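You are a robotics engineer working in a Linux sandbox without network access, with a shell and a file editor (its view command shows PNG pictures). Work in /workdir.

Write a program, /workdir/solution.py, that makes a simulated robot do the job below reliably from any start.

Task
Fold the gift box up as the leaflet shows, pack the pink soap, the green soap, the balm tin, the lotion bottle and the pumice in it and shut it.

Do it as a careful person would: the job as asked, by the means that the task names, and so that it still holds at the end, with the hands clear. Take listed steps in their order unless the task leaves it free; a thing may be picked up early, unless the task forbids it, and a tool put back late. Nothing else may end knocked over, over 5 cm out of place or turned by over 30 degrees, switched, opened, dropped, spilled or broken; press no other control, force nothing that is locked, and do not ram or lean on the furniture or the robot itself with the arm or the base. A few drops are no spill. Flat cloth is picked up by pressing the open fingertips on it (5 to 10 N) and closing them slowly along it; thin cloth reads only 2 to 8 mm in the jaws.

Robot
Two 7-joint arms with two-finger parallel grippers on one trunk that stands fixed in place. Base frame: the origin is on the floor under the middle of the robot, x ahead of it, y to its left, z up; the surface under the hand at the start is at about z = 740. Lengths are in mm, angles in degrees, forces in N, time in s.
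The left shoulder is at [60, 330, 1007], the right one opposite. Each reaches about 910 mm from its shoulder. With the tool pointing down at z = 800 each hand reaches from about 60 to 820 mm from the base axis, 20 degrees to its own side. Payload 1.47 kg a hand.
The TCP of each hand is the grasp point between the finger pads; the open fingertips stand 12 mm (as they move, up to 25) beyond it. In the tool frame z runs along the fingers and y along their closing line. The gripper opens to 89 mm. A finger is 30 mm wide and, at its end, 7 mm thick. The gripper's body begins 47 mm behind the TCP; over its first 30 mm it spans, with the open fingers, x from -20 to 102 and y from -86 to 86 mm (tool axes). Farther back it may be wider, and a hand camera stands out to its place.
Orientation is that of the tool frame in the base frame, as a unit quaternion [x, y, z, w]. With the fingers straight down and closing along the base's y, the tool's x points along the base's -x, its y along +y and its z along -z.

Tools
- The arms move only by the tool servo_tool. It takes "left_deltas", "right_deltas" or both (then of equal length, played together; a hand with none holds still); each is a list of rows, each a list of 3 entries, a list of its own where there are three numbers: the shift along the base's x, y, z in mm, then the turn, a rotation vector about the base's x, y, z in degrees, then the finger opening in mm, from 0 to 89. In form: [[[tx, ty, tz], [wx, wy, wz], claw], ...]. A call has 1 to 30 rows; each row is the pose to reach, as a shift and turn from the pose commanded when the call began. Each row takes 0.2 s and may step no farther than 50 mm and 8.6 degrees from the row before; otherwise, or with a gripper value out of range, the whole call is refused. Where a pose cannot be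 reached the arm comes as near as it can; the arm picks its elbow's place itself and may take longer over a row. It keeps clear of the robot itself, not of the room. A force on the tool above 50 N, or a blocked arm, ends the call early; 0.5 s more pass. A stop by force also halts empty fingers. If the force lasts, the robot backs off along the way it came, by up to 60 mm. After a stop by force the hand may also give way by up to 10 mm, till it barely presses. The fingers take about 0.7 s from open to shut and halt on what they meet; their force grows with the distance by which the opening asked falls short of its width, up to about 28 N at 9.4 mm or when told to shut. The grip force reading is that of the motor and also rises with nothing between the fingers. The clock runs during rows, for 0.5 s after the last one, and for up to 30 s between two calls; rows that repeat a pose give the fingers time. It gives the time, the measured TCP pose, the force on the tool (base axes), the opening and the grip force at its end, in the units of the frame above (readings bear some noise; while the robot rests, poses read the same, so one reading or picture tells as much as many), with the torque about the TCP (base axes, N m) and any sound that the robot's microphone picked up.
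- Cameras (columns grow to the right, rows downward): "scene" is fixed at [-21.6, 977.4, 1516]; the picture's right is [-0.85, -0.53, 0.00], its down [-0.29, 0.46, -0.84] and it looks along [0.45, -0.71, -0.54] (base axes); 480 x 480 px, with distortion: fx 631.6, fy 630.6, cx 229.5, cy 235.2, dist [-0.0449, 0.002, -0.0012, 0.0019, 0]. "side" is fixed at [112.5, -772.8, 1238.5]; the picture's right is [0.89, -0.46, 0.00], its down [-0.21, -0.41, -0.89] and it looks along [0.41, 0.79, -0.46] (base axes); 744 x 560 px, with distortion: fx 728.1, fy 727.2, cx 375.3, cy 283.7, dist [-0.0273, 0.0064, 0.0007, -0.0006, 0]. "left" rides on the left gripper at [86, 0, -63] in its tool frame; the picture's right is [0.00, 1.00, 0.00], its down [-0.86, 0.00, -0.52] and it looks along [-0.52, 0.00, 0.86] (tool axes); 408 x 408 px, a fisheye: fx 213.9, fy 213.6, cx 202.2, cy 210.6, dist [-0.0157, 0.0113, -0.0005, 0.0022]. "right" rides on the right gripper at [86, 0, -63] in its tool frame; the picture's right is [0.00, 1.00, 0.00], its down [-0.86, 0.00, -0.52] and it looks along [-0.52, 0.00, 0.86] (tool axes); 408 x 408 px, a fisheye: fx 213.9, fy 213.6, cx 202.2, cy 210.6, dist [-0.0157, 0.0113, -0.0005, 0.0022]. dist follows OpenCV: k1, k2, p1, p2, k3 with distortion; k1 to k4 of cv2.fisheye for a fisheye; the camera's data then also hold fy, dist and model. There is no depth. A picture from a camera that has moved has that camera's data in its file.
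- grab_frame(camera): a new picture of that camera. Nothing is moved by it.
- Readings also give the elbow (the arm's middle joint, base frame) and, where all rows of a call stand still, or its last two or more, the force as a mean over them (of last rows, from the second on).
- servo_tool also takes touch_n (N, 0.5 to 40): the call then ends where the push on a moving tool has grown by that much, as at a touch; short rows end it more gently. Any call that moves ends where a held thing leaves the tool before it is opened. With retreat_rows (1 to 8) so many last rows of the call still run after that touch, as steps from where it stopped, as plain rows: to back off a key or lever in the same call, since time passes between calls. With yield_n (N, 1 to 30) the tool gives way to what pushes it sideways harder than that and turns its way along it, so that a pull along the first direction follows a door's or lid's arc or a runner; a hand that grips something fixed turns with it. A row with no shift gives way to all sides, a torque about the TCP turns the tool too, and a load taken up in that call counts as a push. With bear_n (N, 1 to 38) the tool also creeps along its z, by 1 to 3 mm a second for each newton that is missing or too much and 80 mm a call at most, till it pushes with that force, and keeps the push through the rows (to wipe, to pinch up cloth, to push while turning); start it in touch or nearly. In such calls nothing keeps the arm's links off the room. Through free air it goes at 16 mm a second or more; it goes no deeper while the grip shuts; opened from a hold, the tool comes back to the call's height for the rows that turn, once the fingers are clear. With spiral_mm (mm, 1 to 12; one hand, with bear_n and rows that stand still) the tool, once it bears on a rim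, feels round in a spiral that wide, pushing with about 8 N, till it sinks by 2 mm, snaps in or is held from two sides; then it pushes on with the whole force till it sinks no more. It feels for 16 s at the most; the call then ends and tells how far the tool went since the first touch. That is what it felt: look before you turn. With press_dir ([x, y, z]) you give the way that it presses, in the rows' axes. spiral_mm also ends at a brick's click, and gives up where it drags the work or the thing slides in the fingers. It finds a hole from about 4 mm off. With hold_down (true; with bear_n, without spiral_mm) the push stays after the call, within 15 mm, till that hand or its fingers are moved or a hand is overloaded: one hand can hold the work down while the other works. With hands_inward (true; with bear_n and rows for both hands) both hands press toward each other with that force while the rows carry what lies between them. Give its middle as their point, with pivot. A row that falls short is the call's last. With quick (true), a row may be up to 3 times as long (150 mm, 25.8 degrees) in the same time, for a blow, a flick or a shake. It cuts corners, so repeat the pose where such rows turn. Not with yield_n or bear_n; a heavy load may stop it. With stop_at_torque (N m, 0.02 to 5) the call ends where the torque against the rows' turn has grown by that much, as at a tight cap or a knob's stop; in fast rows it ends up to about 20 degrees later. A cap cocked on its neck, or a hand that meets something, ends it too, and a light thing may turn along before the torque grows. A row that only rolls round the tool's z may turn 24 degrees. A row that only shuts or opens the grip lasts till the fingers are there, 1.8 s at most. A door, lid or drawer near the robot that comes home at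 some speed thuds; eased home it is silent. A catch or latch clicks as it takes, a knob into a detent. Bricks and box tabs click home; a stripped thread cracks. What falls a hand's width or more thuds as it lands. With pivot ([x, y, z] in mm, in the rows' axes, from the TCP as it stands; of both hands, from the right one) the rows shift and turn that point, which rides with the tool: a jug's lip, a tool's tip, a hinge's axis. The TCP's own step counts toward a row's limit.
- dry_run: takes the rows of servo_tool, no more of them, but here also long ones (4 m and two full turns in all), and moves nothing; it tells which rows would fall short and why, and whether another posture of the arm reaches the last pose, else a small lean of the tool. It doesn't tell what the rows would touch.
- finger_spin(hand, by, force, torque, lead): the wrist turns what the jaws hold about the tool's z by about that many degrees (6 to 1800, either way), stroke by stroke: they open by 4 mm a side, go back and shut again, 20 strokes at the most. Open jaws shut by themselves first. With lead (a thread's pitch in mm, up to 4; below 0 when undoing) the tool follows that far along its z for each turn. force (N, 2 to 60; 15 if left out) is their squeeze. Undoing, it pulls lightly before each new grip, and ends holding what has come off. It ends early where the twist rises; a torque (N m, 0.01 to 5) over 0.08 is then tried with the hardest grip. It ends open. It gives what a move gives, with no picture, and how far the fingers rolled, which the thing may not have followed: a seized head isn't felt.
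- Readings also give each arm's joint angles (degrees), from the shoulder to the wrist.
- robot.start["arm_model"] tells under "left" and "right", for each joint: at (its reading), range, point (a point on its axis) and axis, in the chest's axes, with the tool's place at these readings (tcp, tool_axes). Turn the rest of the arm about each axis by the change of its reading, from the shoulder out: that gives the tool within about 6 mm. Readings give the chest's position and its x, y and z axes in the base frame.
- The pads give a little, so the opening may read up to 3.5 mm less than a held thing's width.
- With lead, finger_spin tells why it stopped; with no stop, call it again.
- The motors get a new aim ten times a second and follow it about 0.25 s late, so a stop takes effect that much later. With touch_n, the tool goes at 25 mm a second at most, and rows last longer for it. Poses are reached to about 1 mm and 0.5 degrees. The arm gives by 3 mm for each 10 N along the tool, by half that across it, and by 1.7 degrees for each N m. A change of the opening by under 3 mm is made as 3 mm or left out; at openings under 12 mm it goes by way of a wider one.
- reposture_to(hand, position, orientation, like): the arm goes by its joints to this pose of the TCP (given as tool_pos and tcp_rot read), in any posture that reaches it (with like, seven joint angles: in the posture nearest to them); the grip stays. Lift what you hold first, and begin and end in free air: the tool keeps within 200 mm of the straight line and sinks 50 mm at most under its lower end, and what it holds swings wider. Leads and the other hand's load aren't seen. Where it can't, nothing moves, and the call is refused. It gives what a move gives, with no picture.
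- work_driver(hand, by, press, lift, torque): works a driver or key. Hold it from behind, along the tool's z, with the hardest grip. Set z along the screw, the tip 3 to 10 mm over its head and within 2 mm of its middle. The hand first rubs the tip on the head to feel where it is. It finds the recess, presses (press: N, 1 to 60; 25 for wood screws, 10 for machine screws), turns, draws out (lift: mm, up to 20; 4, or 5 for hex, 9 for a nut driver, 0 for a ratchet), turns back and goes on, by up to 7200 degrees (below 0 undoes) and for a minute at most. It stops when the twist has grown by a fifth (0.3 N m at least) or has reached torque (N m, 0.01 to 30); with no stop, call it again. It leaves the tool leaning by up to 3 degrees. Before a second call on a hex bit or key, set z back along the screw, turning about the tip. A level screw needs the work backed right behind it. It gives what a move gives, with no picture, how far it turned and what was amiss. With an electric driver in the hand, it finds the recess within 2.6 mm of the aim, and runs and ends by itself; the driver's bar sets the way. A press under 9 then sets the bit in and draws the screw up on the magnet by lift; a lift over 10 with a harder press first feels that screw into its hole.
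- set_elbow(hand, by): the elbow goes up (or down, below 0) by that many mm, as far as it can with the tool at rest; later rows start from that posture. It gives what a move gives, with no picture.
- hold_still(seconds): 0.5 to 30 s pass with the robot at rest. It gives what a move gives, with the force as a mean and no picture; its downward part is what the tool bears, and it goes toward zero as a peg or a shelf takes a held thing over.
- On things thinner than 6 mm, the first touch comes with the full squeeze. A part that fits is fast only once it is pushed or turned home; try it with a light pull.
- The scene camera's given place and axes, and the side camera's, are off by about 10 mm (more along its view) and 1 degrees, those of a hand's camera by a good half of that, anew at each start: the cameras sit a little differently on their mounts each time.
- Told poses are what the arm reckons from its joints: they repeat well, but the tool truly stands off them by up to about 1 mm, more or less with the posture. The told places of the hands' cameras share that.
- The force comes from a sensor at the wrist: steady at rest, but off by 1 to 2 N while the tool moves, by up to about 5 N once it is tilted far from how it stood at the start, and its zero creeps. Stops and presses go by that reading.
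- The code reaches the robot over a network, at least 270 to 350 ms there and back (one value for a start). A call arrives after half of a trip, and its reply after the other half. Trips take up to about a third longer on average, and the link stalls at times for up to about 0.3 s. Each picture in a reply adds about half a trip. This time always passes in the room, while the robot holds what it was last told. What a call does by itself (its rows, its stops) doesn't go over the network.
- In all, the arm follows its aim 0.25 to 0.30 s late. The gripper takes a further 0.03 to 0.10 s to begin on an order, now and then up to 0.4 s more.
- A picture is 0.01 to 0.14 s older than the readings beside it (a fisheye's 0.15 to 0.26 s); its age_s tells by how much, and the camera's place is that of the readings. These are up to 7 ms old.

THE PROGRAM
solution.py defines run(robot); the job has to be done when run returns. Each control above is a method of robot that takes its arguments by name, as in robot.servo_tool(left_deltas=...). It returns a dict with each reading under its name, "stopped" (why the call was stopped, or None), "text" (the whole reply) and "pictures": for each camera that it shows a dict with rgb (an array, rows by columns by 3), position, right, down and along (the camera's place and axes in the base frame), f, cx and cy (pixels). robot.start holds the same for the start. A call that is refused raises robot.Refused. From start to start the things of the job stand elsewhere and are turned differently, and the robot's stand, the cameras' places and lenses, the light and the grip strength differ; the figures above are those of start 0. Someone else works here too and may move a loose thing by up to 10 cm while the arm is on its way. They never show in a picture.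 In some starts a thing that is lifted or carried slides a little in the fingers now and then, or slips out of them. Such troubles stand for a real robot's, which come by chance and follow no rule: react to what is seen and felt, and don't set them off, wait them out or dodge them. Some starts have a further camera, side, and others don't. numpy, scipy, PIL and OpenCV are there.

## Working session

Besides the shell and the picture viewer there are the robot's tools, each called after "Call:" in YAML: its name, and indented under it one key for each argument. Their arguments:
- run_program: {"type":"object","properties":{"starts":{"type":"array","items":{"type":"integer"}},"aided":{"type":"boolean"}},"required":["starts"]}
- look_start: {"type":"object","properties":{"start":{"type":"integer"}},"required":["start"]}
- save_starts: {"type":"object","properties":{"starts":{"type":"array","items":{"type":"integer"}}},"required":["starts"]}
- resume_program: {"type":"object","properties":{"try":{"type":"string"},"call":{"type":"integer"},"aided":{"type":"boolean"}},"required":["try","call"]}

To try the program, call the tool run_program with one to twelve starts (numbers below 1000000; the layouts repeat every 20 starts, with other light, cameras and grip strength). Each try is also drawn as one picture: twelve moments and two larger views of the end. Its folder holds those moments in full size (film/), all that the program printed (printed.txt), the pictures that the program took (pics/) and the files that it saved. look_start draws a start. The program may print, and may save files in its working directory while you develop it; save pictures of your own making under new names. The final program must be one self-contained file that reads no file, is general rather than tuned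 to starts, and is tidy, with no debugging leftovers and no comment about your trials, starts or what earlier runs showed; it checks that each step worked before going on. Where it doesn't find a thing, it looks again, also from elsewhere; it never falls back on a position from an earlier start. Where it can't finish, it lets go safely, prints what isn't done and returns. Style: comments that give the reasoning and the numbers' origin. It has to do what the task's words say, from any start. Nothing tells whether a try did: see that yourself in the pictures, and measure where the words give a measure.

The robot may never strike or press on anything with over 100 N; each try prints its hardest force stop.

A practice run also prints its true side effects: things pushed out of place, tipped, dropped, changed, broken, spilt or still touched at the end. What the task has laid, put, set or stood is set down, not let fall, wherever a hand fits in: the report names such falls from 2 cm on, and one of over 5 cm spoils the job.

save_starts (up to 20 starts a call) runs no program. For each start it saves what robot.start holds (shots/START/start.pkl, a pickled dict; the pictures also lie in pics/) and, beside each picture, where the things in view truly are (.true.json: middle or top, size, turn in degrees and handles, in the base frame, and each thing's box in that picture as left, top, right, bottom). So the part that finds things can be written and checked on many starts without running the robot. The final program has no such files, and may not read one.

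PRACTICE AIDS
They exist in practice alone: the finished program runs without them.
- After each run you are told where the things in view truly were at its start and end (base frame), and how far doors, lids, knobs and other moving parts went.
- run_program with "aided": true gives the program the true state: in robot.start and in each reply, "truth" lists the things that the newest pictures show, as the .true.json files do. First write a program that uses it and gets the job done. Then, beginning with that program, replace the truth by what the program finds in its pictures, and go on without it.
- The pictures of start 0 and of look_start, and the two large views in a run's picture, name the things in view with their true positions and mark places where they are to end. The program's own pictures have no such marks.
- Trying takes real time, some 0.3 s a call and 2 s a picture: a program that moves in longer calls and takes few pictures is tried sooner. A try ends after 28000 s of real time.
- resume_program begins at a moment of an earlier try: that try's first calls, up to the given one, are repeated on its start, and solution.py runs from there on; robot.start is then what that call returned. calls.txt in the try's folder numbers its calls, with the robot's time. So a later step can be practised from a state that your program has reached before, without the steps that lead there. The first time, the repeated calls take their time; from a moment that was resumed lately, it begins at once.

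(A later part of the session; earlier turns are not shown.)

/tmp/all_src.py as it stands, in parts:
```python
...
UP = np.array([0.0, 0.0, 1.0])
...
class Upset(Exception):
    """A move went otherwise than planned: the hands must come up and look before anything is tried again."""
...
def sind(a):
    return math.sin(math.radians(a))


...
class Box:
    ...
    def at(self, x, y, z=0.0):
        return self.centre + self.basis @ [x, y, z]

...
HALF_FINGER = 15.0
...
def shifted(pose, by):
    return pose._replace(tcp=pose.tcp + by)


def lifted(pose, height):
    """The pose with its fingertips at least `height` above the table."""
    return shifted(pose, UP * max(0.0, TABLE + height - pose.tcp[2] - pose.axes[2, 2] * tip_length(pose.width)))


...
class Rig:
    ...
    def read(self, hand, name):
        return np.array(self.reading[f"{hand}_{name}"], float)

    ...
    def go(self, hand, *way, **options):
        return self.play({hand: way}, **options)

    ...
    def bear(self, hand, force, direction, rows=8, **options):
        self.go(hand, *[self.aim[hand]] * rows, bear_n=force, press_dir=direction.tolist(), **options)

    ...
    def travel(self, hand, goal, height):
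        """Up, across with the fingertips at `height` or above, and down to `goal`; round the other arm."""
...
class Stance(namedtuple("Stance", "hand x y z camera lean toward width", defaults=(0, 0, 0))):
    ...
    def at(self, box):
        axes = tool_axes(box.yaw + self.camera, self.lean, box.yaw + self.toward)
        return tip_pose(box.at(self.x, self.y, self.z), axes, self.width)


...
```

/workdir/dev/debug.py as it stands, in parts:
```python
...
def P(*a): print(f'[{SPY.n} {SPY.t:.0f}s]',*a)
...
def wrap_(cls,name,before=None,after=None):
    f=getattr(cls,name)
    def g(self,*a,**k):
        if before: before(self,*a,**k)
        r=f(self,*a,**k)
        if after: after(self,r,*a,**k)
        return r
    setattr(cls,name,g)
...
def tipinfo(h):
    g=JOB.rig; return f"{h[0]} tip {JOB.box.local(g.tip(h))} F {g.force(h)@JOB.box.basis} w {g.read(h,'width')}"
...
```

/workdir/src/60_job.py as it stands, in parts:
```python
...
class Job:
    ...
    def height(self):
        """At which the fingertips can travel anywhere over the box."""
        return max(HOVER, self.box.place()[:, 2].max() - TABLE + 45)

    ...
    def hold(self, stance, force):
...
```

```bash
cd /workdir; cat src/50_plan.py src/60_job.py; cat dev/debug.py dev/mk.py
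```

```text
# ---------------------------------------------------------------- where to work

def arm_spare(arm, room):
    """In mm; a degree of the last joint's travel, which ends at 175, counts for two."""
    return min(arm.spare, 2 * (160 - abs(arm.roll)), arm.clearance(room) - 8)


def spares(group, box, room):
    """Everything that this group of steps could run short of with the box here, in mm."""
    yield room.clearance(box.place()).min() - 8
    holder = group.holder and Arm(group.holder.hand, group.holder.at(box))
    if holder:
        yield arm_spare(holder, room)
    for step in group.steps:
        for stance in step.stances:
            arm = Arm(stance.hand, stance.at(box))
            yield arm_spare(arm, room)
            if holder and stance.hand != group.holder.hand:
                yield 3 * (arm.gap(holder) - 5)
            if stance.z == 0:                            # the finger feels for the table there
                yield box.at(stance.x, stance.y)[0] - room.edge - 25
        yield Arm(step.hand, lifted(step.stances[0].at(box), HOVER)).spare + 8


def spare(group, box, room, floor=-np.inf):
    """The least of the spares; the count is cut short once that is under `floor`."""
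    # The floor stays on the table, and well on it where nothing holds it; each hand stays on its own side.
    least = min(box.at(x, y)[0] for x in (-SIDE_X, SIDE_X) for y in (-WALL_Y, WALL_Y)) - room.edge
    least = min(least + (10 if group.holder else -30), 3 * (42 - abs(wrap(box.yaw + 78))))
    for value in spares(group, box, room):
        least = min(least, value)
        if least < floor:
            break
    return least


def work_places(groups, box, room):
    """Poses for the box, the best first: room for as many of the next groups as can be, and the most of it."""
    rated = []
    for x in room.edge + np.arange(80, 321, 20):
        for y in range(60, 381, 20):
            for yaw in range(-108, -41, 11):
                trial, least, count = box.moved(x, y, yaw), 20, 0
                for group in groups:
                    value = spare(group, trial, room, 4 if count else -30)
                    if value >= 4 or not count:
                        least = min(least, value)
                    if value < 4:
                        break
                    count += 1
                    trial = trial.folded({name: angle for step in group.steps for name, angle in step.folds.items()})
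                cost = np.linalg.norm(trial.centre - box.centre) / 30 + abs(yaw + 80) / 10
                rated.append((count + min(least, 20) / 10 - cost / 20, least, box.moved(x, y, yaw)))
    return [(least, place) for _, least, place in sorted(rated, key=lambda row: -row[0])]


def drag_plan(box, goal, room):
    """The best way to drag the box to `goal` by a raised side: its spare, the jaws' stance and the box's poses."""
    start, end = np.array([*box.centre[:2], box.yaw]), np.array([*goal.centre[:2], box.yaw + wrap(goal.yaw - box.yaw)])
    allowed = min(room.clearance(box.place()).min() - 3, 8)
    plans = []
    for corner in (start, [*end[:2], start[2]], [*start[:2], end[2]]):
        way = [box.moved(*pose) for pose in (*np.linspace(start, corner, 7), *np.linspace(corner, end, 7))]
        clear = min(room.clearance(place.place()).min() for place in way) - allowed
        for side in (side for side in HANDS if box.folds[side + " side"] > 55):
            for stance in (Stance(hand, SIGN[side] * SIDE_X, 0, 22, camera) for hand in HANDS for camera in (-90, 90)):
                arms = [Arm(stance.hand, stance.at(place)) for place in way]
                if max(abs(np.diff([arm.roll for arm in arms]))) < 90:
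                    least = min(clear + 3, *(arm_spare(arm, room) for arm in arms))
                    plans.append((min(least, 3) + 0.01 * min(least, 30) + (stance.hand == side) - len(plans) / 100,
                                  least, stance, way))
    return max(plans, key=lambda plan: plan[0], default=(0, -np.inf, None, None))[1:]


# ---------------------------------------------------------------- the job

class Job:
    def __init__(self, robot):
        self.robot, self.rig = robot, Rig(robot)
        self.mounts = {hand: np.zeros(7) for hand in HANDS}
        self.box = self.room = None
        self.locked, self.seen, self.groups = set(), {}, []

    def look(self, hand):
        self.rig.go(hand, self.rig.aim[hand])        # pictures lag by up to 0.26 s, so rest a moment first
        return View(hand, self.robot.grab_frame(camera=hand)["pictures"][hand], self.mounts[hand])

    def height(self):
        """At which the fingertips can travel anywhere over the box."""
        return max(HOVER, self.box.place()[:, 2].max() - TABLE + 45)

    def survey(self):
        """Find the blank, and calibrate each hand's camera on it from all round."""
        rig = self.rig
        rig.jump("right", Pose(np.array([400.0, -330, 1020]), tool_axes(-90), 89))
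        views = {hand: [] for hand in HANDS}
        self.box = Box(450, 170, -70)
        for hand in HANDS:
            for x, y in ((0, 0), (-60, 120), (60, -120)):
                if hand == "left":
                    rig.travel(hand, Pose(self.box.at(0, 60, 280) + [x - 70, y, 0], tool_axes(180), 89), 200)
                    view = self.look(hand)
                    self.box = fit_box([view], search_box(view, self.box, 250, 180))
                    views[hand] = [view]
                middle = self.box.at(0, 60, 270)
                places = {"left": [(-40, 110, 90), (40, 30, 0), (-20, 330, 90)],
                          "right": [(-30, -400, -90), (-40, -130, -90), (70, -160, 0), (-90, -110, 170)]}[hand]
                for dx, dy, camera in places:
                    tcp = middle + [dx, dy, 0]
                    while Arm(hand, Pose(tcp, tool_axes(camera), 89)).spare < 15:
                        tcp += 10 * unit(SHOULDER[hand] + [300, 0, 0] - tcp)
                    rig.travel(hand, Pose(tcp, tool_axes(camera), 89), 200)
                    views[hand].append(self.look(hand))
                near = views[hand][1]
                self.box = fit_box(views[hand], fit_box([near], search_box(near, self.box, 130, 30)),
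                                   mount=self.mounts[hand], widths=(12, 8, 5, 3, 3))
                # Had someone moved the blank between two of the pictures, they would not agree.
                if all(hits >= 0.6 * due for hits, due in (agreement([view], self.box) for view in views[hand])) \
                        and agreement(views[hand], self.box)[0] > 200:
                    break
                views[hand], self.mounts[hand][:] = [], 0
            else:
                raise Failed("the flat box was not found")
            rig.make_way(hand, 230)
            rig.straighten(hand)
        self.room = rig.room = Room(views["left"] + views["right"], self.box)
        for view in views["right"][:2]:
            self.note(find_things(view, view.position, 350))

    def note(self, things):
        """Keep the likeliest place of each thing; the leaflet and the floor make look-alikes."""
        for thing in things[::-1]:
            if thing.misfit < 12 and thing.place[0] > self.room.edge and self.room.look_up(self.room.tall, thing.place) > 0:
                self.seen[thing.name] = thing.place

    def locate(self, views, steps=()):
        """Fit the box to the views, after telling how these steps came out.  Returns whether it is there."""
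        for wide in (False, True):
            box = search_box(views[-1], self.box, 130, 24) if wide else self.box
            if steps:
                box = fit_box(views, box, widths=(9, 5))
            for step in steps:
                if step.outcomes:
                    box = likeliest(views, box, step.outcomes)
            box = fit_box(views, box, {name: 5 for name, angle in box.folds.items() if angle > 5 and name not in self.locked})
            hits, due = agreement(views, box)
            if hits > 30 and hits > (0.55 if wide else 0.72) * due:
                self.box = box
                return True
        return False

    def inspect(self, steps=()):
        """Let go, and look at the box from both sides."""
        rig = self.rig
        for hand in sorted(HANDS, key=lambda hand: hand == rig.holder):
            rig.rise(hand, self.height())
        for higher in (0, 90):
            views = []
            for hand in sorted(HANDS, key=lambda hand: -abs(rig.tip(hand)[1] - self.box.centre[1])):
                rig.straighten(hand)
                outward = -SIGN[hand] * 90
                tip = self.box.at(0, 40, max(170, self.height()) + higher) + heading(outward) * (125 + higher)
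                rig.travel(hand, tip_pose(tip, tool_axes(outward, 15, outward)), self.height())
                views.append(self.look(hand))
            if self.locate(views, steps):
                return
        raise Failed("the box is not to be found any more")

    def make_room(self, groups):
        """Drag the box by a raised side to where the next steps can be done, unless they can be done here."""
        rig = self.rig
        for _ in range(3):
            box, here = self.box, spare(groups[0], self.box, self.room)
            if here >= 0:
                return
            for least, goal in work_places(groups, box, self.room)[:60]:
                free, stance, way = drag_plan(box, goal, self.room)
                if least > here + 4 and free >= 0:
                    break
            else:
                return
            # The side leans outward; the jaws come down over the middle of the part that they take.
            side = "right side" if stance.x > 0 else "left side"
            wide = stance._replace(x=stance.x + math.copysign(30 * cosd(box.folds[side]), stance.x), width=44).at(box)
            rig.travel(stance.hand, lifted(wide, 60), self.height())
            if rig.spare_along(stance.hand, [stance.at(place) for place in way]) < 15:
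                rig.make_way(OTHER[stance.hand], self.height())
            if not rig.go(stance.hand, wide, touch_n=5, step=5):
                rig.grip(stance.hand, 0)
                if 1 < rig.read(stance.hand, "width") < 7:
                    rig.go(stance.hand, *[shifted(stance.at(place), UP) for place in way[1:]], step=15, angle=4)
                rig.grip(stance.hand, 34)
            self.box = way[-1]
            self.inspect()

    def hold(self, stance, force):
        rig, pose = self.rig, stance.at(self.box)
        rig.travel(stance.hand, lifted(pose, 62), self.height())
        rig.go(stance.hand, lifted(pose, 14), touch_n=5, step=5) or rig.go(stance.hand, shifted(pose, -6 * UP), touch_n=3, step=3)
        if not -1 < rig.tip(stance.hand)[2] - TABLE < 8:
            raise Upset("the holding finger did not come down on the card")
        rig.bear(stance.hand, force, -UP, hold_down=True, yield_n=1)
        rig.holder = stance.hand

    def carry_out(self, group):
        rig = self.rig
        if group.holder:
            self.hold(group.holder, group.force)
        for step in group.steps:
            if step.done(self.box):
                continue
            if group.holder:
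                # Seen from right above the spot, the camera's remaining errors matter least.
                rig.travel(step.hand, lifted(step.stances[0].at(self.box), self.height()), self.height())
                if not self.locate([self.look(step.hand)]) or np.linalg.norm(
                        self.box.local(rig.tip(rig.holder))[:2] - group.holder[1:3]) > 12:
                    raise Upset("the box is not under the holding finger as planned")
            step.work(self)
            step.made, self.box = True, self.box.folded(step.folds)

    def finish(self, choices, later=()):
        """Do one of these groups, the one with the most room, until the pictures show all its steps done."""
        for _ in range(6):
            if len(choices) > 1:
                group = max(choices, key=lambda group: min(20, *spares(group, self.box, self.room)))
            else:
                group = choices[0]
            steps = [step for step in group.steps if not step.done(self.box)]
            try:
                if len(choices) == 1:
                    self.make_room([group, *later])
                self.carry_out(group)
            except Upset as upset:
                print("trying again:", upset)
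                self.let_go()
            self.inspect(steps)
            if all(step.done(self.box) for step in group.steps):
                return group
        raise Failed("gave up at the " + next(step.name for step in group.steps if not step.done(self.box)))

    def let_go(self):
        """After an upset: open jaws that hold the card, and come clear."""
        for hand in HANDS:
            self.rig.take_over(hand)
            if self.rig.aim[hand].width < 1 < self.rig.read(hand, "width"):
                self.rig.grip(hand, 34)

    def find(self, name):
        """Look for a thing from right above: where it was last seen, else wherever the right hand can see."""
        rig = self.rig
        edge = self.room.edge
        for spot in [None, (edge + 230, -200), (edge + 230, self.box.centre[1] - 80), (edge + 130, -400), (edge + 350, -330)]:
            if spot:
                rig.travel("right", self.overhead(np.array([*spot, TABLE]), 260), self.height())
                view = self.look("right")
                self.note(find_things(view, view.position, 350))
            for _ in range(2):
                if name not in self.seen:
                    break
                place = self.seen.pop(name)
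                base = BOARD_HEIGHT if self.room.look_up(self.room.low, place) < 0 else 0
                rig.travel("right", self.overhead(place, self.height()), self.height())
                things = find_things(self.look("right"), place, 160, base)
                self.note(things)
                self.near = things
                for thing in things:
                    if thing.name == name and thing.misfit < 12 and np.linalg.norm(thing.place[:2] - place[:2]) < 35:
                        return thing, base
        raise Failed(f"the {name} was not found")

    def overhead(self, place, height):
        """A pose of the right hand with its camera over `place`, from the side that suits the arm best."""
        poses = [tip_pose(np.array([*(place - 70 * heading(camera))[:2], TABLE + height]), tool_axes(camera), 89)
                 for camera in range(-180, 180, 30)]
        arms = [Arm("right", pose) for pose in poses]
        return max(zip(poses, arms), key=lambda pair: min(arm_spare(pair[1], self.room), 30) - abs(pair[1].roll - 60) / 20)[0]

    def grasp(self, thing, base, width):
        """The pose in which to take a thing across its width, with the fingertips 3 mm above its ground."""
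        cameras = range(0, 360, 15) if thing.name == "balm tin" else (thing.yaw, thing.yaw + 180)
        others = np.array([other.place[:2] for other in self.near if np.linalg.norm(other.place - thing.place) > 20] + [[0, 0]])
        raised = self.box.place()

        def merit(pose):
            arm = Arm("right", pose)
            beside = np.linalg.norm(arm.balls[[0, 3], None, :2] - others, axis=2).min() - 45
            walls = (np.linalg.norm(arm.balls[:, None, :3] - raised, axis=2) - arm.balls[:, 3:]).min()
            return min(20, arm.spare, 2 * (160 - abs(arm.roll)), beside, walls) - abs(arm.roll - 60) / 50

        return max((tip_pose(np.array([*thing.place[:2], TABLE + base + 3]), tool_axes(camera), width) for camera in cameras),
                   key=merit)

    def carry(self, slot):
        """Low, so that a thing which slips out falls little: beside the box first, then over its wall."""
        rig, box = self.rig, self.box
        low, high = BOARD_HEIGHT + THING_HEIGHT + 16, 66
        above = lifted(slot.at(box), high)
        if np.abs(box.local(rig.tip("right"))[:2]).max() > SIDE_X:
            first, beside = lifted(rig.aim["right"], low), slot._replace(x=SIDE_X + 75, z=low).at(box)
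            raised = box.place()
            if min((np.linalg.norm(arm.balls[:, None, :3] - raised, axis=2) - arm.balls[:, 3:]).min() for arm in
                   (Arm("right", pose) for pose in rig.rows("right", [first, beside]))) < 12:
                low = high = self.height()
            rig.go("right", lifted(first, low), step=15)
            rig.go("right", lifted(beside, low), step=30)
        rig.go("right", lifted(rig.aim["right"], high), lifted(above, high), above, lifted(slot.at(box), 32), step=20)

    def look_inside(self):
        """The names of the things that lie in the box."""
        self.rig.travel("right", Stance("right", 20, 40, 140, -90, 8, -45, 89).at(self.box), 140)
        view = self.look("right")
        self.locate([view])
        things = find_things(view, self.box.centre, 130, CARD)
        self.note(things)
        return [thing.name for thing in things if (abs(self.box.local(thing.place)[:2]) < [SIDE_X, WALL_Y]).all()]

    def run(self):
        self.survey()
        self.go_on()

    def go_on(self):
        if not self.groups:
            self.groups = later_groups(self.finish(first_sides()).steps[0].name.split()[0])
        while self.groups:
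            group = self.finish(self.groups[:1], self.groups[1:])
            if isinstance(group.steps[0], FrontWall):
                self.box, self.locked = self.box.folded(FrontWall.LOCKED), set(FrontWall.LOCKED)
            self.groups.pop(0)


def run(robot):
    job = Job(robot)
    try:
        job.run()
    except (Failed, Upset, robot.Refused) as error:
        print("not done:", error)

# ================================================================ development only
import pickle,base64,zlib,traceback,time as _time
np.set_printoptions(precision=1,suppress=True,linewidth=220)
class Spy:
    def __init__(s,r,n=0): s.r=r; s.n=n; s.start=r.start; s.Refused=r.Refused; s.T={}; s.fresh={}; s.t=r.start['time']; s.note(r.start)
    def note(s,o):
        for t in o.get('truth') or []: s.T[t['name'].replace('gift box ','').replace('lid wing','wing').replace('lid flap','flap')]=t
    def __getattr__(s,name):
        def call(**kw):
            o=getattr(s.r,name)(**kw); s.n+=1; s.t=o.get('time',s.t); s.note(o)
            x=[l for l in o['text'].split('\n') if not l.startswith(('left_','right_','chest','time','stopped','stops so','picture','truth')) and 'joints allow' not in l and name!='grab_frame']
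            if x or (o.get('stopped') and 'touch_n' not in kw): print(f'   ~[{s.n}]',(o.get('stopped') or '')[:150],[l[:160] for l in x])
            return o
        return call
SPY=None
def P(*a): print(f'[{SPY.n} {SPY.t:.0f}s]',*a)
def ab(k): return ''.join(w[0] for w in k.split()) if ' ' in k else k[:2]
def show(job,tag):
    b=job.box; o=f'{tag} box {b.centre[:2]} {b.yaw:.1f}'; T=SPY.T
    if 'gift box' in T: t=T['gift box']; o+=f" err {b.local(np.array(t['centre'],float))[:2]*-1} {wrap(b.yaw-t['yaw']):.1f}"+(f" TILT {t['tilt']}" if t.get('tilt') else '')
    o+=' '+' '.join(f"{ab(k)}={a:.0f}"+(f"/{T[k]['now']:.0f}" if k in T and 'now' in T[k] else '') for k,a in b.folds.items() if k not in job.locked and (a>3 or T.get(k,{}).get('now',0)>3))
    P(o)
def wrap_(cls,name,before=None,after=None):
    f=getattr(cls,name)
    def g(self,*a,**k):
        if before: before(self,*a,**k)
        r=f(self,*a,**k)
        if after: after(self,r,*a,**k)
        return r
    setattr(cls,name,g)
JOB=None
def loc_after(job,r,views,steps=()):
    h,d=agreement(views,job.box); show(job,f"  {'see' if r else 'LOST'}{len(views)} {h}/{d}")
wrap_(Job,'locate',after=loc_after)
def save(job,choices,later=()):
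    P('== group',[s.name for s in choices[0].steps] if len(choices)==1 else 'first side')
    r=job.room; st=dict(n=SPY.n,mounts=job.mounts,box=(*job.box.centre[:2],job.box.yaw,job.box.folds),locked=job.locked,seen=job.seen,left=len(job.groups),first=getattr(job,'first',None),
        room=(r.edge,r.low.astype(np.int16),r.tall.astype(np.int16)),aim={h:tuple(p) for h,p in job.rig.aim.items()})
    open(f'state_{SPY.n:03d}.pkl','wb').write(zlib.compress(pickle.dumps(st)))
    if STOP_AT is not None and (len(job.groups) or 9)<=STOP_AT: raise Failed('dev stop')
def fin(job,r,choices,later=()):
    if len(choices)>1: job.first=r.steps[0].name.split()[0]
wrap_(Job,'finish',before=save,after=fin)
wrap_(Job,'survey',after=lambda job,r:(show(job,'survey'),P('edge',job.room.edge,{h:m.round(2).tolist() for h,m in job.mounts.items()},{k:v[:2].round().tolist() for k,v in job.seen.items()})))
def tipinfo(h):
    g=JOB.rig; return f"{h[0]} tip {JOB.box.local(g.tip(h))} F {g.force(h)@JOB.box.basis} w {g.read(h,'width')}"
wrap_(Job,'hold',after=lambda job,r,s,f:P('  hold',tipinfo(s.hand)))
for c in (Flap,Ear,FrontWall,BackWall,Pack,Shut): wrap_(c,'work',before=lambda s,job:P('  step',s.name,s.hand))
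wrap_(Job,'make_room',before=lambda job,g:P(f'  spare {spare(g[0],job.box,job.room):.0f}'))
wrap_(Rig,'jump',before=lambda g,h,p:P('  jump',h))
wrap_(Rig,'make_way',after=lambda g,r,h,z:r and P('  parked',h))
wrap_(Rig,'grip',after=lambda g,r,h,w:P('   grip',w,tipinfo(h)))
def found(job,r,name):
    t=SPY.T.get(name); P(f'   found {name} misfit {r[0].misfit:.1f} base {r[1]}',r[0].place[:2],round(r[0].yaw),*((np.array(t['centre']),t['yaw']) if t else ()))
wrap_(Job,'find',after=found)
wrap_(Job,'look_inside',after=lambda job,r:P('   inside',r,{k[:3]:(job.box.local(np.array(SPY.T[k]['centre'],float)).round().tolist(),round(wrap(SPY.T[k]['yaw']-job.box.yaw))) for k in LOOKS if k in SPY.T and k in r}))
def verbose(g,r,ways,*a,**k):
    if JOB.box is not None and any(t in CUR for t in VERBOSE):
        P('      ',' | '.join(tipinfo(h) for h in ways),[x for x in k if x in('touch_n','bear_n')] or '',' '.join(f"{ab(n)}={t['now']:.0f}" for n,t in SPY.T.items() if 'now' in t and abs(t['now'])>1 and n not in JOB.locked))
CUR=''
def setcur(s,job):
    global CUR; CUR=s.name
for c in (Flap,Ear,FrontWall,BackWall,Pack,Shut): wrap_(c,'work',before=setcur)
wrap_(Job,'inspect',before=lambda job,steps=():globals().__setitem__('CUR','inspect'))
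wrap_(Rig,'play',after=verbose)
_Job=Job; _run=run
class Job(_Job):
    def __init__(s,robot):
        global JOB; super().__init__(robot); JOB=s
    def run(s):
        try:
            if not RESUME: return super().run()
            st=pickle.loads(zlib.decompress(base64.b64decode(RESUME))); SPY.n=st['n']
            s.mounts,s.box,s.locked,s.seen=st['mounts'],Box(*st['box']),st['locked'],st['seen']; s.rig.aim={h:Pose(*p) for h,p in st['aim'].items()}
            r=s.room=s.rig.room=Room.__new__(Room); r.plan=Plan((480,100),620,3.0); r.edge,r.low,r.tall=st['room'][0],st['room'][1].astype(float),st['room'][2].astype(float)
            s.first=st['first']
            if s.first: s.groups=later_groups(s.first)[-st['left']:]
            s.go_on()
        except Failed: raise
        except Exception: traceback.print_exc(); print(traceback.format_exc()); raise
def run(robot):
    global SPY; SPY=Spy(robot); _run(SPY); P('end')
"""mk.py [final] [resume=state.pkl] [stop=groups left] [v=name,name]"""
import sys,glob,base64,py_compile
a=dict(x.split('=',1) if '=' in x else (x,1) for x in sys.argv[1:])
src=''.join(open(f).read() for f in sorted(glob.glob('/workdir/src/[0-9]*.py')))
if 'final' not in a:
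    src+=f"\nSTOP_AT={a.get('stop')}\nVERBOSE={a['v'].split(',') if 'v' in a else []}\n"+open('/workdir/dev/debug.py').read()
    if 'extra' in a: src+=open(a['extra']).read()
    src+=f"\nRESUME={base64.b64encode(open(a['resume'],'rb').read()) if 'resume' in a else None}\n"
open('/workdir/solution.py','w').write(src); py_compile.compile('/workdir/solution.py',doraise=True); print(len(src.splitlines()),'lines')
```

```bash
cd /workdir; python3 dev/mk.py "v=front wall,back wall,lid"; cp -r src dev/src_bak_0610
```

```text
1504 lines
```

Call:
run_program:
  starts: [0,1,2,3]
  aided: true

```text
start 0: the program ran to its end; ended at 173 s after 97 calls; force stops 0; side effects: none; picture: runs/044_start0/film.png
truly, at the start (base frame, mm): gift box middle [453.0, 130.0, 741.0], turned -54.0 degrees; pink soap middle [478.0, -309.0, 759.0], turned -30.0 degrees; gift box inside top [454.0, 131.0, 743.0], turned -54.0 degrees; green soap middle [622.0, -300.0, 759.0], turned -30.0 degrees; balm tin middle [579.0, -373.0, 758.0], turned -30.0 degrees; lotion bottle middle [522.0, -242.0, 759.0], turned -30.0 degrees; pumice middle [566.0, -176.0, 759.0], turned -30.0 degrees; gift box right side middle [525.0, 33.0, 741.0], turned to 0.0 degrees (shut 90.0, open 0.0); gift box front wall middle [374.0, 72.0, 741.0], turned to -0.0 degrees (shut 90.0, open 0.0); gift box right front ear middle [444.0, -26.0, 741.0], turned to -0.0 degrees (shut 90.0, open 0.0); gift box wall top middle [352.0, 55.0, 741.0], turned to -0.0 degrees (shut 90.0, open 0.0); gift box inner wall middle [330.0, 39.0, 741.0], turned to -0.0 degrees (shut 90.0, open 0.0); gift box back wall middle [532.0, 188.0, 741.0], turned to -0.0 degrees (shut 90.0, open 0.0); gift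 box right back ear middle [603.0, 91.0, 741.0], turned to 0.0 degrees (shut 90.0, open 0.0); gift box left side middle [381.0, 227.0, 741.0], turned to 0.0 degrees (shut 90.0, open 0.0); gift box left front ear middle [301.0, 168.0, 741.0], turned to -0.0 degrees (shut 90.0, open 0.0)
truly, at the end (base frame, mm): gift box middle [454.0, 131.0, 741.0], turned -54.0 degrees; pink soap middle [478.0, -309.0, 759.0], turned -30.0 degrees; gift box inside top [455.0, 132.0, 743.0], turned -54.0 degrees; green soap middle [622.0, -300.0, 759.0], turned -30.0 degrees; balm tin middle [579.0, -373.0, 758.0], turned -30.0 degrees; lotion bottle middle [522.0, -242.0, 759.0], turned -30.0 degrees; pumice middle [566.0, -176.0, 759.0], turned -30.0 degrees; gift box left back ear middle [461.0, 286.0, 742.0], turned to 0.0 degrees (shut 90.0, open 0.0); gift box right side middle [525.0, 34.0, 742.0], turned to 0.0 degrees (shut 90.0, open 0.0); gift box right front ear middle [445.0, -25.0, 742.0], turned to -0.0 degrees (shut 90.0, open 0.0); gift box left lid wing middle [544.0, 335.0, 742.0], turned to -0.0 degrees (shut 90.0, open 0.0); gift box back wall middle [533.0, 189.0, 742.0], turned to 0.0 degrees (shut 90.0, open 0.0); gift box left side middle [382.0, 228.0, 742.0], turned to 0.0 degrees (shut 90.0, open 0.0); gift box front wall middle [375.0, 72.0, 742.0], turned to 0.0 degrees (shut 90.0, open 0.0); gift box lid middle [607.0, 245.0, 742.0], turned to -0.0 degrees (shut 90.0, open 0.0); gift box right back ear middle [604.0, 92.0, 742.0], turned to 0.0 degrees (shut 90.0, open 0.0)
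truly, parts that move: gift box right side turns from 90 (shut) to 0 (open) degrees: 0 at the start, 0 to 0 on the way, 0 at the end; gift box front wall turns from 90 (shut) to 0 (open) degrees: -0 at the start, -0 to -0 on the way, 0 at the end; gift box right front ear turns from 90 (shut) to 0 (open) degrees: -0 at the start, -0 to -0 on the way, -0 at the end; gift box wall top turns from 90 (shut) to 0 (open) degrees: -0 at the start, -0 to -0 on the way, -0 at the end; gift box inner wall turns from 90 (shut) to 0 (open) degrees: -0 at the start, -0 to -0 on the way, -0 at the end; gift box back wall turns from 90 (shut) to 0 (open) degrees: -0 at the start, -0 to -0 on the way, 0 at the end; gift box right back ear turns from 90 (shut) to 0 (open) degrees: 0 at the start, 0 to 0 on the way, 0 at the end; gift box left side turns from 90 (shut) to 0 (open) degrees: 0 at the start, 0 to 0 on the way, 0 at the end
[0 0s]   jump right
[15 31s]   parked left
[29 59s]   parked right
[29 59s]   jump right
[30 65s] survey box [452. 129.] -53.4 err [ 0.2 -1.4] 0.6 
[30 65s] edge 282.0 {'left': [1.78, -0.33, 1.65, -0.04, -0.04, -0.11, -0.09], 'right': [0.73, -3.82, 1.26, 0.09, 0.11, 0.14, -0.13]} {'green soap': [620.0, -301.0], 'lotion bottle': [514.0, -241.0], 'pumice': [566.0, -177.0], 'balm tin': [579.0, -374.0], 'pink soap': [477.0, -311.0]}
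[30 65s] == group first side
trying again: the holding finger did not come down on the card
[42 88s]   see2 481/484 box [452.2 129.4] -53.5 err [-0. -1.] 0.5 
trying again: the holding finger did not come down on the card
[53 104s]   see2 482/487 box [452.4 129.6] -53.4 err [-0.  -0.7] 0.6 
trying again: the holding finger did not come down on the card
[64 121s]   see2 486/489 box [452.4 129.4] -53.4 err [ 0.1 -0.8] 0.6 
trying again: the holding finger did not come down on the card
[75 138s]   see2 481/485 box [452.6 129.8] -53.4 err [ 0.7 -1. ] 0.6 
trying again: the holding finger did not come down on the card
[86 155s]   see2 481/485 box [452.8 130. ] -53.4 err [ 0.1 -1.5] 0.6 
trying again: the holding finger did not come down on the card
[97 172s]   see2 482/485 box [453.  130.1] -53.4 err [ 0.1 -1.4] 0.6 
not done: gave up at the left side
[97 172s] end

start 1: the program ran to its end; ended at 180 s after 97 calls; force stops 0; side effects: none; picture: runs/044_start1/film.png
truly, at the start (base frame, mm): gift box middle [415.0, 181.0, 741.0], turned -68.0 degrees; pink soap middle [388.0, -167.0, 759.0], turned -56.0 degrees; gift box inside top [416.0, 182.0, 743.0], turned -68.0 degrees; green soap middle [521.0, -222.0, 759.0], turned -56.0 degrees; balm tin middle [451.0, -270.0, 758.0], turned -56.0 degrees; lotion bottle middle [457.0, -127.0, 759.0], turned -56.0 degrees; pumice middle [526.0, -86.0, 759.0], turned -56.0 degrees; gift box back wall middle [506.0, 217.0, 741.0], turned to -0.0 degrees (shut 90.0, open 0.0); gift box right side middle [459.0, 69.0, 741.0], turned to 0.0 degrees (shut 90.0, open 0.0); gift box front wall middle [323.0, 145.0, 741.0], turned to -0.0 degrees (shut 90.0, open 0.0); gift box right back ear middle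 [550.0, 105.0, 741.0], turned to 0.0 degrees (shut 90.0, open 0.0); gift box wall top middle [298.0, 135.0, 741.0], turned to -0.0 degrees (shut 90.0, open 0.0); gift box fittings board middle [502.0, -175.0, 744.0], turned -56.0 degrees; gift box left side middle [371.0, 293.0, 741.0], turned to 0.0 degrees (shut 90.0, open 0.0); gift box right front ear middle [366.0, 32.0, 741.0], turned to -0.0 degrees (shut 90.0, open 0.0); gift box inner wall middle [273.0, 125.0, 741.0], turned to 0.0 degrees (shut 90.0, open 0.0)
truly, at the end (base frame, mm): gift box middle [416.0, 182.0, 741.0], turned -68.0 degrees; pink soap middle [388.0, -167.0, 759.0], turned -56.0 degrees; gift box inside top [417.0, 183.0, 743.0], turned -68.0 degrees; green soap middle [521.0, -222.0, 759.0], turned -56.0 degrees; balm tin middle [451.0, -270.0, 758.0], turned -56.0 degrees; lotion bottle middle [457.0, -127.0, 759.0], turned -56.0 degrees; pumice middle [526.0, -86.0, 759.0], turned -56.0 degrees; gift box right side middle [460.0, 70.0, 742.0], turned to 0.0 degrees (shut 90.0, open 0.0); gift box left back ear middle [463.0, 330.0, 742.0], turned to 0.0 degrees (shut 90.0, open 0.0); gift box left side middle [372.0, 295.0, 742.0], turned to 0.0 degrees (shut 90.0, open 0.0); gift box right front ear middle [367.0, 34.0, 742.0], turned to 0.0 degrees (shut 90.0, open 0.0); gift box right back ear middle [551.0, 106.0, 742.0], turned to 0.0 degrees (shut 90.0, open 0.0); gift box left lid wing middle [556.0, 356.0, 742.0], turned to 0.0 degrees (shut 90.0, open 0.0); gift box back wall middle [507.0, 218.0, 742.0], turned to 0.0 degrees (shut 90.0, open 0.0); gift box front wall middle [324.0, 146.0, 742.0], turned to 0.0 degrees (shut 90.0, open 0.0); gift box lid middle [594.0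, 252.0, 742.0], turned to -0.0 degrees (shut 90.0, open 0.0)
truly, parts that move: gift box back wall turns from 90 (shut) to 0 (open) degrees: -0 at the start, -0 to -0 on the way, 0 at the end; gift box right side turns from 90 (shut) to 0 (open) degrees: 0 at the start, 0 to 0 on the way, 0 at the end; gift box front wall turns from 90 (shut) to 0 (open) degrees: -0 at the start, -0 to -0 on the way, 0 at the end; gift box right back ear turns from 90 (shut) to 0 (open) degrees: 0 at the start, 0 to 0 on the way, 0 at the end; gift box wall top turns from 90 (shut) to 0 (open) degrees: -0 at the start, -0 to -0 on the way, -0 at the end; gift box left side turns from 90 (shut) to 0 (open) degrees: 0 at the start, 0 to 0 on the way, 0 at the end; gift box right front ear turns from 90 (shut) to 0 (open) degrees: -0 at the start, -0 to -0 on the way, 0 at the end; gift box inner wall turns from 90 (shut) to 0 (open) degrees: 0 at the start, 0 to 0 on the way, -0 at the end
[0 0s]   jump right
[15 34s]   parked left
[29 62s]   parked right
[29 62s]   jump right
[30 67s] survey box [414.6 181.7] -68.3 err [-0.8 -0.2] -0.3 
[30 67s] edge 234.0 {'left': [2.19, -2.59, -6.49, -0.21, -0.03, -0.06, -0.21], 'right': [-2.64, 3.71, -1.9, -0.17, -0.04, 0.15, -0.25]} {'balm tin': [450.0, -269.0], 'pumice': [525.0, -85.0], 'lotion bottle': [452.0, -118.0], 'pink soap': [387.0, -167.0], 'green soap': [520.0, -221.0]}
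[30 67s] == group first side
trying again: the holding finger did not come down on the card
[42 92s]   see2 454/455 box [415.9 181.7] -68.5 err [-0.3  1.1] -0.5 
trying again: the holding finger did not come down on the card
[53 109s]   see2 451/452 box [416.2 181.8] -68.6 err [-0.3  1.4] -0.6 
trying again: the holding finger did not come down on the card
[64 127s]   see2 450/451 box [416.2 182.2] -68.6 err [0.3 1.1] -0.6 
trying again: the holding finger did not come down on the card
[75 144s]   see2 451/453 box [416.5 182.1] -68.5 err [0.1 0.5] -0.5 
trying again: the holding finger did not come down on the card
[86 162s]   see2 454/455 box [416.6 182.5] -68.6 err [-0.2  0.8] -0.6 
trying again: the holding finger did not come down on the card
[97 179s]   see2 456/457 box [416.6 182.7] -68.5 err [-0.4  0.8] -0.5 
not done: gave up at the left side
[97 179s] end

start 2: the program ran to its end; ended at 187 s after 98 calls; force stops 0; side effects: none; picture: runs/044_start2/film.png
truly, at the start (base frame, mm): gift box middle [433.0, 160.0, 741.0], turned -115.0 degrees; pink soap middle [545.0, -208.0, 759.0], turned 173.0 degrees; gift box inside top [435.0, 159.0, 743.0], turned -115.0 degrees; green soap middle [416.0, -273.0, 759.0], turned 173.0 degrees; balm tin middle [426.0, -188.0, 758.0], turned 173.0 degrees; lotion bottle middle [530.0, -287.0, 759.0], turned 173.0 degrees; pumice middle [515.0, -365.0, 759.0], turned 173.0 degrees; gift box fittings board middle [464.0, -289.0, 744.0], turned 173.0 degrees; gift box back wall middle [522.0, 118.0, 741.0], turned to -0.0 degrees (shut 90.0, open 0.0); gift box right back ear middle [471.0, 9.0, 741.0], turned to 0.0 degrees (shut 90.0, open 0.0); gift box lid middle [606.0, 79.0, 741.0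], turned to 0.0 degrees (shut 90.0, open 0.0); gift box right lid wing middle [562.0, -22.0, 741.0], turned to 0.0 degrees (shut 90.0, open 0.0); gift box right side middle [382.0, 51.0, 741.0], turned to 0.0 degrees (shut 90.0, open 0.0); gift box left back ear middle [573.0, 228.0, 741.0], turned to 0.0 degrees (shut 90.0, open 0.0); gift box left lid wing middle [656.0, 177.0, 741.0], turned to 0.0 degrees (shut 90.0, open 0.0); gift box left side middle [484.0, 269.0, 741.0], turned to 0.0 degrees (shut 90.0, open 0.0)
truly, at the end (base frame, mm): gift box middle [434.0, 161.0, 741.0], turned -115.0 degrees; pink soap middle [545.0, -208.0, 759.0], turned 173.0 degrees; gift box inside top [436.0, 160.0, 743.0], turned -115.0 degrees; green soap middle [416.0, -273.0, 759.0], turned 173.0 degrees; balm tin middle [426.0, -188.0, 758.0], turned 173.0 degrees; lotion bottle middle [530.0, -287.0, 759.0], turned 173.0 degrees; pumice middle [515.0, -365.0, 759.0], turned 173.0 degrees; gift box right back ear middle [472.0, 10.0, 742.0], turned to 0.0 degrees (shut 90.0, open 0.0); gift box left side middle [486.0, 270.0, 742.0], turned to 0.0 degrees (shut 90.0, open 0.0); gift box left front ear middle [395.0, 313.0, 742.0], turned to -0.0 degrees (shut 90.0, open 0.0); gift box right side middle [383.0, 52.0, 742.0], turned to 0.0 degrees (shut 90.0, open 0.0); gift box right lid wing middle [563.0, -21.0, 742.0], turned to 0.0 degrees (shut 90.0, open 0.0); gift box left back ear middle [574.0, 228.0, 742.0], turned to 0.0 degrees (shut 90.0, open 0.0); gift box back wall middle [523.0, 119.0, 742.0], turned to 0.0 degrees (shut 90.0, open 0.0); gift box front wall middle [345.0, 203.0, 742.0], turned to 0.0 degrees (shut 90.0, open 0.0); gift box lid middle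 [607.0, 80.0, 742.0], turned to -0.0 degrees (shut 90.0, open 0.0)
truly, parts that move: gift box back wall turns from 90 (shut) to 0 (open) degrees: -0 at the start, -0 to -0 on the way, 0 at the end; gift box right back ear turns from 90 (shut) to 0 (open) degrees: 0 at the start, 0 to 0 on the way, 0 at the end; gift box lid turns from 90 (shut) to 0 (open) degrees: 0 at the start, 0 to 0 on the way, -0 at the end; gift box right lid wing turns from 90 (shut) to 0 (open) degrees: 0 at the start, 0 to 0 on the way, 0 at the end; gift box right side turns from 90 (shut) to 0 (open) degrees: 0 at the start, 0 to 0 on the way, 0 at the end; gift box left back ear turns from 90 (shut) to 0 (open) degrees: 0 at the start, 0 to 0 on the way, 0 at the end; gift box left lid wing turns from 90 (shut) to 0 (open) degrees: 0 at the start, 0 to 0 on the way, 0 at the end; gift box left side turns from 90 (shut) to 0 (open) degrees: 0 at the start, 0 to 0 on the way, 0 at the end
[0 0s]   jump right
[15 35s]   parked left
[29 61s]   parked right
[29 61s] survey box [434.2 159.7] -115.4 err [-0.3  1.2] -0.4 
[29 61s] edge 234.0 {'left': [2.83, 2.96, 5.6, -0.22, 0.12, -0.03, 0.05], 'right': [-1.31, 0.21, -0.5, 0.09, 0.12, -0.01, -0.18]} {'balm tin': [424.0, -189.0], 'pumice': [513.0, -366.0], 'green soap': [415.0, -273.0], 'lotion bottle': [537.0, -288.0], 'pink soap': [543.0, -208.0]}
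[29 61s] == group first side
trying again: the holding finger did not come down on the card
[39 89s]   parked right
[39 89s]   jump right
[43 97s]   see2 471/471 box [433.6 159.7] -115.3 err [0.1 0.6] -0.3 
trying again: the holding finger did not come down on the card
[54 115s]   see2 474/474 box [433.8 159.7] -115.3 err [ 0.3 -0.1] -0.3 
trying again: the holding finger did not come down on the card
[65 132s]   see2 475/475 box [433.9 159.9] -115.3 err [ 0.1 -0.1] -0.3 
trying again: the holding finger did not come down on the card
[76 151s]   see2 474/475 box [434.2 160.3] -115.3 err [0.6 0.5] -0.3 
trying again: the holding finger did not come down on the card
[87 168s]   see2 474/475 box [434.5 160.4] -115.4 err [0.4 0.7] -0.4 
trying again: the holding finger did not come down on the card
[98 186s]   see2 473/473 box [434.7 160.6] -115.4 err [0.1 0.8] -0.4 
not done: gave up at the left side
[98 186s] end

start 3: the program ran to its end; ended at 183 s after 97 calls; force stops 0; side effects: none; picture: runs/044_start3/film.png
truly, at the start (base frame, mm): gift box middle [479.0, 242.0, 741.0], turned -57.0 degrees; pink soap middle [599.0, -132.0, 759.0], turned 110.0 degrees; gift box inside top [480.0, 243.0, 743.0], turned -57.0 degrees; green soap middle [484.0, -45.0, 759.0], turned 110.0 degrees; balm tin middle [564.0, -17.0, 758.0], turned 110.0 degrees; lotion bottle middle [522.0, -154.0, 759.0], turned 110.0 degrees; pumice middle [445.0, -176.0, 759.0], turned 110.0 degrees; gift box front wall middle [397.0, 188.0, 741.0], turned to -0.0 degrees (shut 90.0, open 0.0); gift box wall top middle [374.0, 173.0, 741.0], turned to -0.0 degrees (shut 90.0, open 0.0); gift box inner wall middle [352.0, 158.0, 741.0], turned to -0.0 degrees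 (shut 90.0, open 0.0); gift box right front ear middle [462.0, 87.0, 741.0], turned to -0.0 degrees (shut 90.0, open 0.0); gift box left front ear middle [329.0, 288.0, 741.0], turned to -0.0 degrees (shut 90.0, open 0.0); gift box right side middle [545.0, 142.0, 741.0], turned to 0.0 degrees (shut 90.0, open 0.0); gift box left side middle [412.0, 343.0, 741.0], turned to 0.0 degrees (shut 90.0, open 0.0); gift box fittings board middle [491.0, -96.0, 744.0], turned 110.0 degrees; gift box back wall middle [561.0, 296.0, 741.0], turned to -0.0 degrees (shut 90.0, open 0.0)
truly, at the end (base frame, mm): gift box middle [480.0, 244.0, 741.0], turned -56.0 degrees; pink soap middle [599.0, -132.0, 759.0], turned 110.0 degrees; gift box inside top [481.0, 245.0, 743.0], turned -56.0 degrees; green soap middle [484.0, -45.0, 759.0], turned 110.0 degrees; balm tin middle [564.0, -17.0, 758.0], turned 110.0 degrees; lotion bottle middle [522.0, -154.0, 759.0], turned 110.0 degrees; pumice middle [445.0, -176.0, 759.0], turned 110.0 degrees; gift box left back ear middle [495.0, 398.0, 742.0], turned to 0.0 degrees (shut 90.0, open 0.0); gift box right side middle [547.0, 143.0, 742.0], turned to 0.0 degrees (shut 90.0, open 0.0); gift box right front ear middle [463.0, 88.0, 742.0], turned to 0.0 degrees (shut 90.0, open 0.0); gift box left lid wing middle [581.0, 443.0, 742.0], turned to 0.0 degrees (shut 90.0, open 0.0); gift box back wall middle [562.0, 298.0, 741.0], turned to 0.0 degrees (shut 90.0, open 0.0); gift box left side middle [413.0, 344.0, 742.0], turned to 0.0 degrees (shut 90.0, open 0.0); gift box front wall middle [398.0, 189.0, 742.0], turned to 0.0 degrees (shut 90.0, open 0.0); gift box right back ear middle [628.0, 197.0, 742.0], turned to 0.0 degrees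 (shut 90.0, open 0.0); gift box lid middle [639.0, 349.0, 741.0], turned to -0.0 degrees (shut 90.0, open 0.0)
truly, parts that move: gift box front wall turns from 90 (shut) to 0 (open) degrees: -0 at the start, -0 to -0 on the way, 0 at the end; gift box wall top turns from 90 (shut) to 0 (open) degrees: -0 at the start, -0 to -0 on the way, -0 at the end; gift box inner wall turns from 90 (shut) to 0 (open) degrees: -0 at the start, -0 to -0 on the way, -0 at the end; gift box right front ear turns from 90 (shut) to 0 (open) degrees: -0 at the start, -0 to -0 on the way, 0 at the end; gift box left front ear turns from 90 (shut) to 0 (open) degrees: -0 at the start, -0 to -0 on the way, 0 at the end; gift box right side turns from 90 (shut) to 0 (open) degrees: 0 at the start, 0 to 0 on the way, 0 at the end; gift box left side turns from 90 (shut) to 0 (open) degrees: 0 at the start, 0 to 0 on the way, 0 at the end; gift box back wall turns from 90 (shut) to 0 (open) degrees: -0 at the start, -0 to -0 on the way, 0 at the end
[0 0s]   jump right
[15 34s]   parked left
[29 61s]   parked right
[29 61s]   jump right
[30 66s] survey box [478.4 242.8] -56.6 err [-1.  -0.1] 0.4 
[30 66s] edge 231.0 {'left': [6.84, 2.09, -2.43, -0.11, 0.49, 0.05, -0.29], 'right': [0.5, 1.74, 5.31, -0.07, -0.11, -0.19, 0.04]} {'green soap': [482.0, -46.0], 'balm tin': [563.0, -18.0], 'pumice': [445.0, -177.0], 'pink soap': [599.0, -133.0], 'lotion bottle': [524.0, -162.0]}
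[30 66s] == group first side
trying again: the holding finger did not come down on the card
[42 93s]   see2 470/470 box [478.4 242. ] -56.6 err [-0.3 -0.5] 0.4 
trying again: the holding finger did not come down on the card
[53 111s]   see2 470/471 box [478.6 242. ] -56.6 err [ 0.6 -0.9] -0.6 
trying again: the holding finger did not come down on the card
[64 129s]   see2 470/471 box [478.8 242.3] -56.6 err [ 0.4 -0.6] -0.6 
trying again: the holding finger did not come down on the card
[75 147s]   see2 470/470 box [478.9 242.4] -56.6 err [ 0.4 -0.4] -0.6 
trying again: the holding finger did not come down on the card
[86 165s]   see2 472/472 box [479.1 242.7] -56.6 err [-0.2 -1. ] -0.6 
trying again: the holding finger did not come down on the card
[97 183s]   see2 472/472 box [479.3 243. ] -56.6 err [ 0.4 -1.1] -0.6 
not done: gave up at the left side
[97 183s] end
```

```bash
cd /workdir; sed -n 30,38p runs/044_start0/calls.txt | cut -c1-400; grep -n "def hold" -A14 dev/prim.py | head -50
```

```text
30 64.9 s reposture_to
31 71.8 s servo_tool
32 72.9 s servo_tool
33 75.7 s servo_tool
34 77.3 s servo_tool
35 78.5 s servo_tool
36 80.3 s servo_tool
37 82.7 s servo_tool
38 83.8 s servo_tool
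32:def hold(g,h,b,x,y,az,lean,toward,force=28,z=130):
33-    R=b.ori(az,lean,toward)
34-    travel(g,h,b.at(x,y,16),R,0,z)
35-    g.by(h,-Z*20,touch_n=3,step=3); p0=g.pose(h)[0]; g.angles('touched')
36-    g.play({h:[(None,None,None)]*8},bear_n=force,hold_down=True,press_dir=[0,0,-1],yield_n=1); g.say(f'hold {g.pose(h)[0]-p0}',h); g.angles()
37-def release(g,h,up=100):
38-    g.sync(h); g.by(h,Z*up); g.sync(h)
39-def press_to(g,h,target,n,tries=2,tol=0.7):
40-    """go on along n until the measured fingertip is at target"""
41-    for i in range(tries):
42-        e=(target-tip(g,h))@n
43-        if abs(e)<tol: break
44-        g.by(h,n*e,step=4)
45-def raise_edge(g,h,b,hinge,out,L,push,to=42,az=None,half=15.):
46-    n=b.dir(out); R=b.ori(out if az is None else az); H=b.at(*hinge)
```

```bash
cd /workdir; python3 - <<'E'
import re
p='src/60_job.py'; s=open(p).read()
old=s[s.index("    def hold(self, stance, force):"):s.index("    def carry_out")]
new='''    def hold(self, stance, force):
        """Press a fingertip on the card and leave it there.  Leaning, it touches with its edge."""
        rig, hand = self.rig, stance.hand
        pose = shifted(stance.at(self.box), UP * HALF_FINGER * sind(stance.lean))
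        rig.travel(hand, lifted(pose, 62), self.height())
        if not rig.go(hand, shifted(pose, 9 * UP), touch_n=5, step=5):
            rig.go(hand, shifted(pose, -9 * UP), touch_n=3, step=3)
        if abs(rig.read(hand, "tool_pos")[2] - pose.tcp[2]) > 6:
            raise Upset("the holding finger did not come down on the card")
        rig.bear(hand, force, -UP, hold_down=True, yield_n=1)
        rig.holder = hand

'''
s=s.replace(old,new); open(p,'w').write(s)
p='dev/debug.py'; s=open(p).read()
s=s.replace("wrap_(Job,'make_room'","wrap_(Job,'let_go',before=lambda job:P('  at upset',tipinfo('left'),'|',tipinfo('right')))\nwrap_(Job,'make_room'")
open(p,'w').write(s)
E
python3 dev/mk.py "v=front wall,back wall,lid"
```

```text
1508 lines
```

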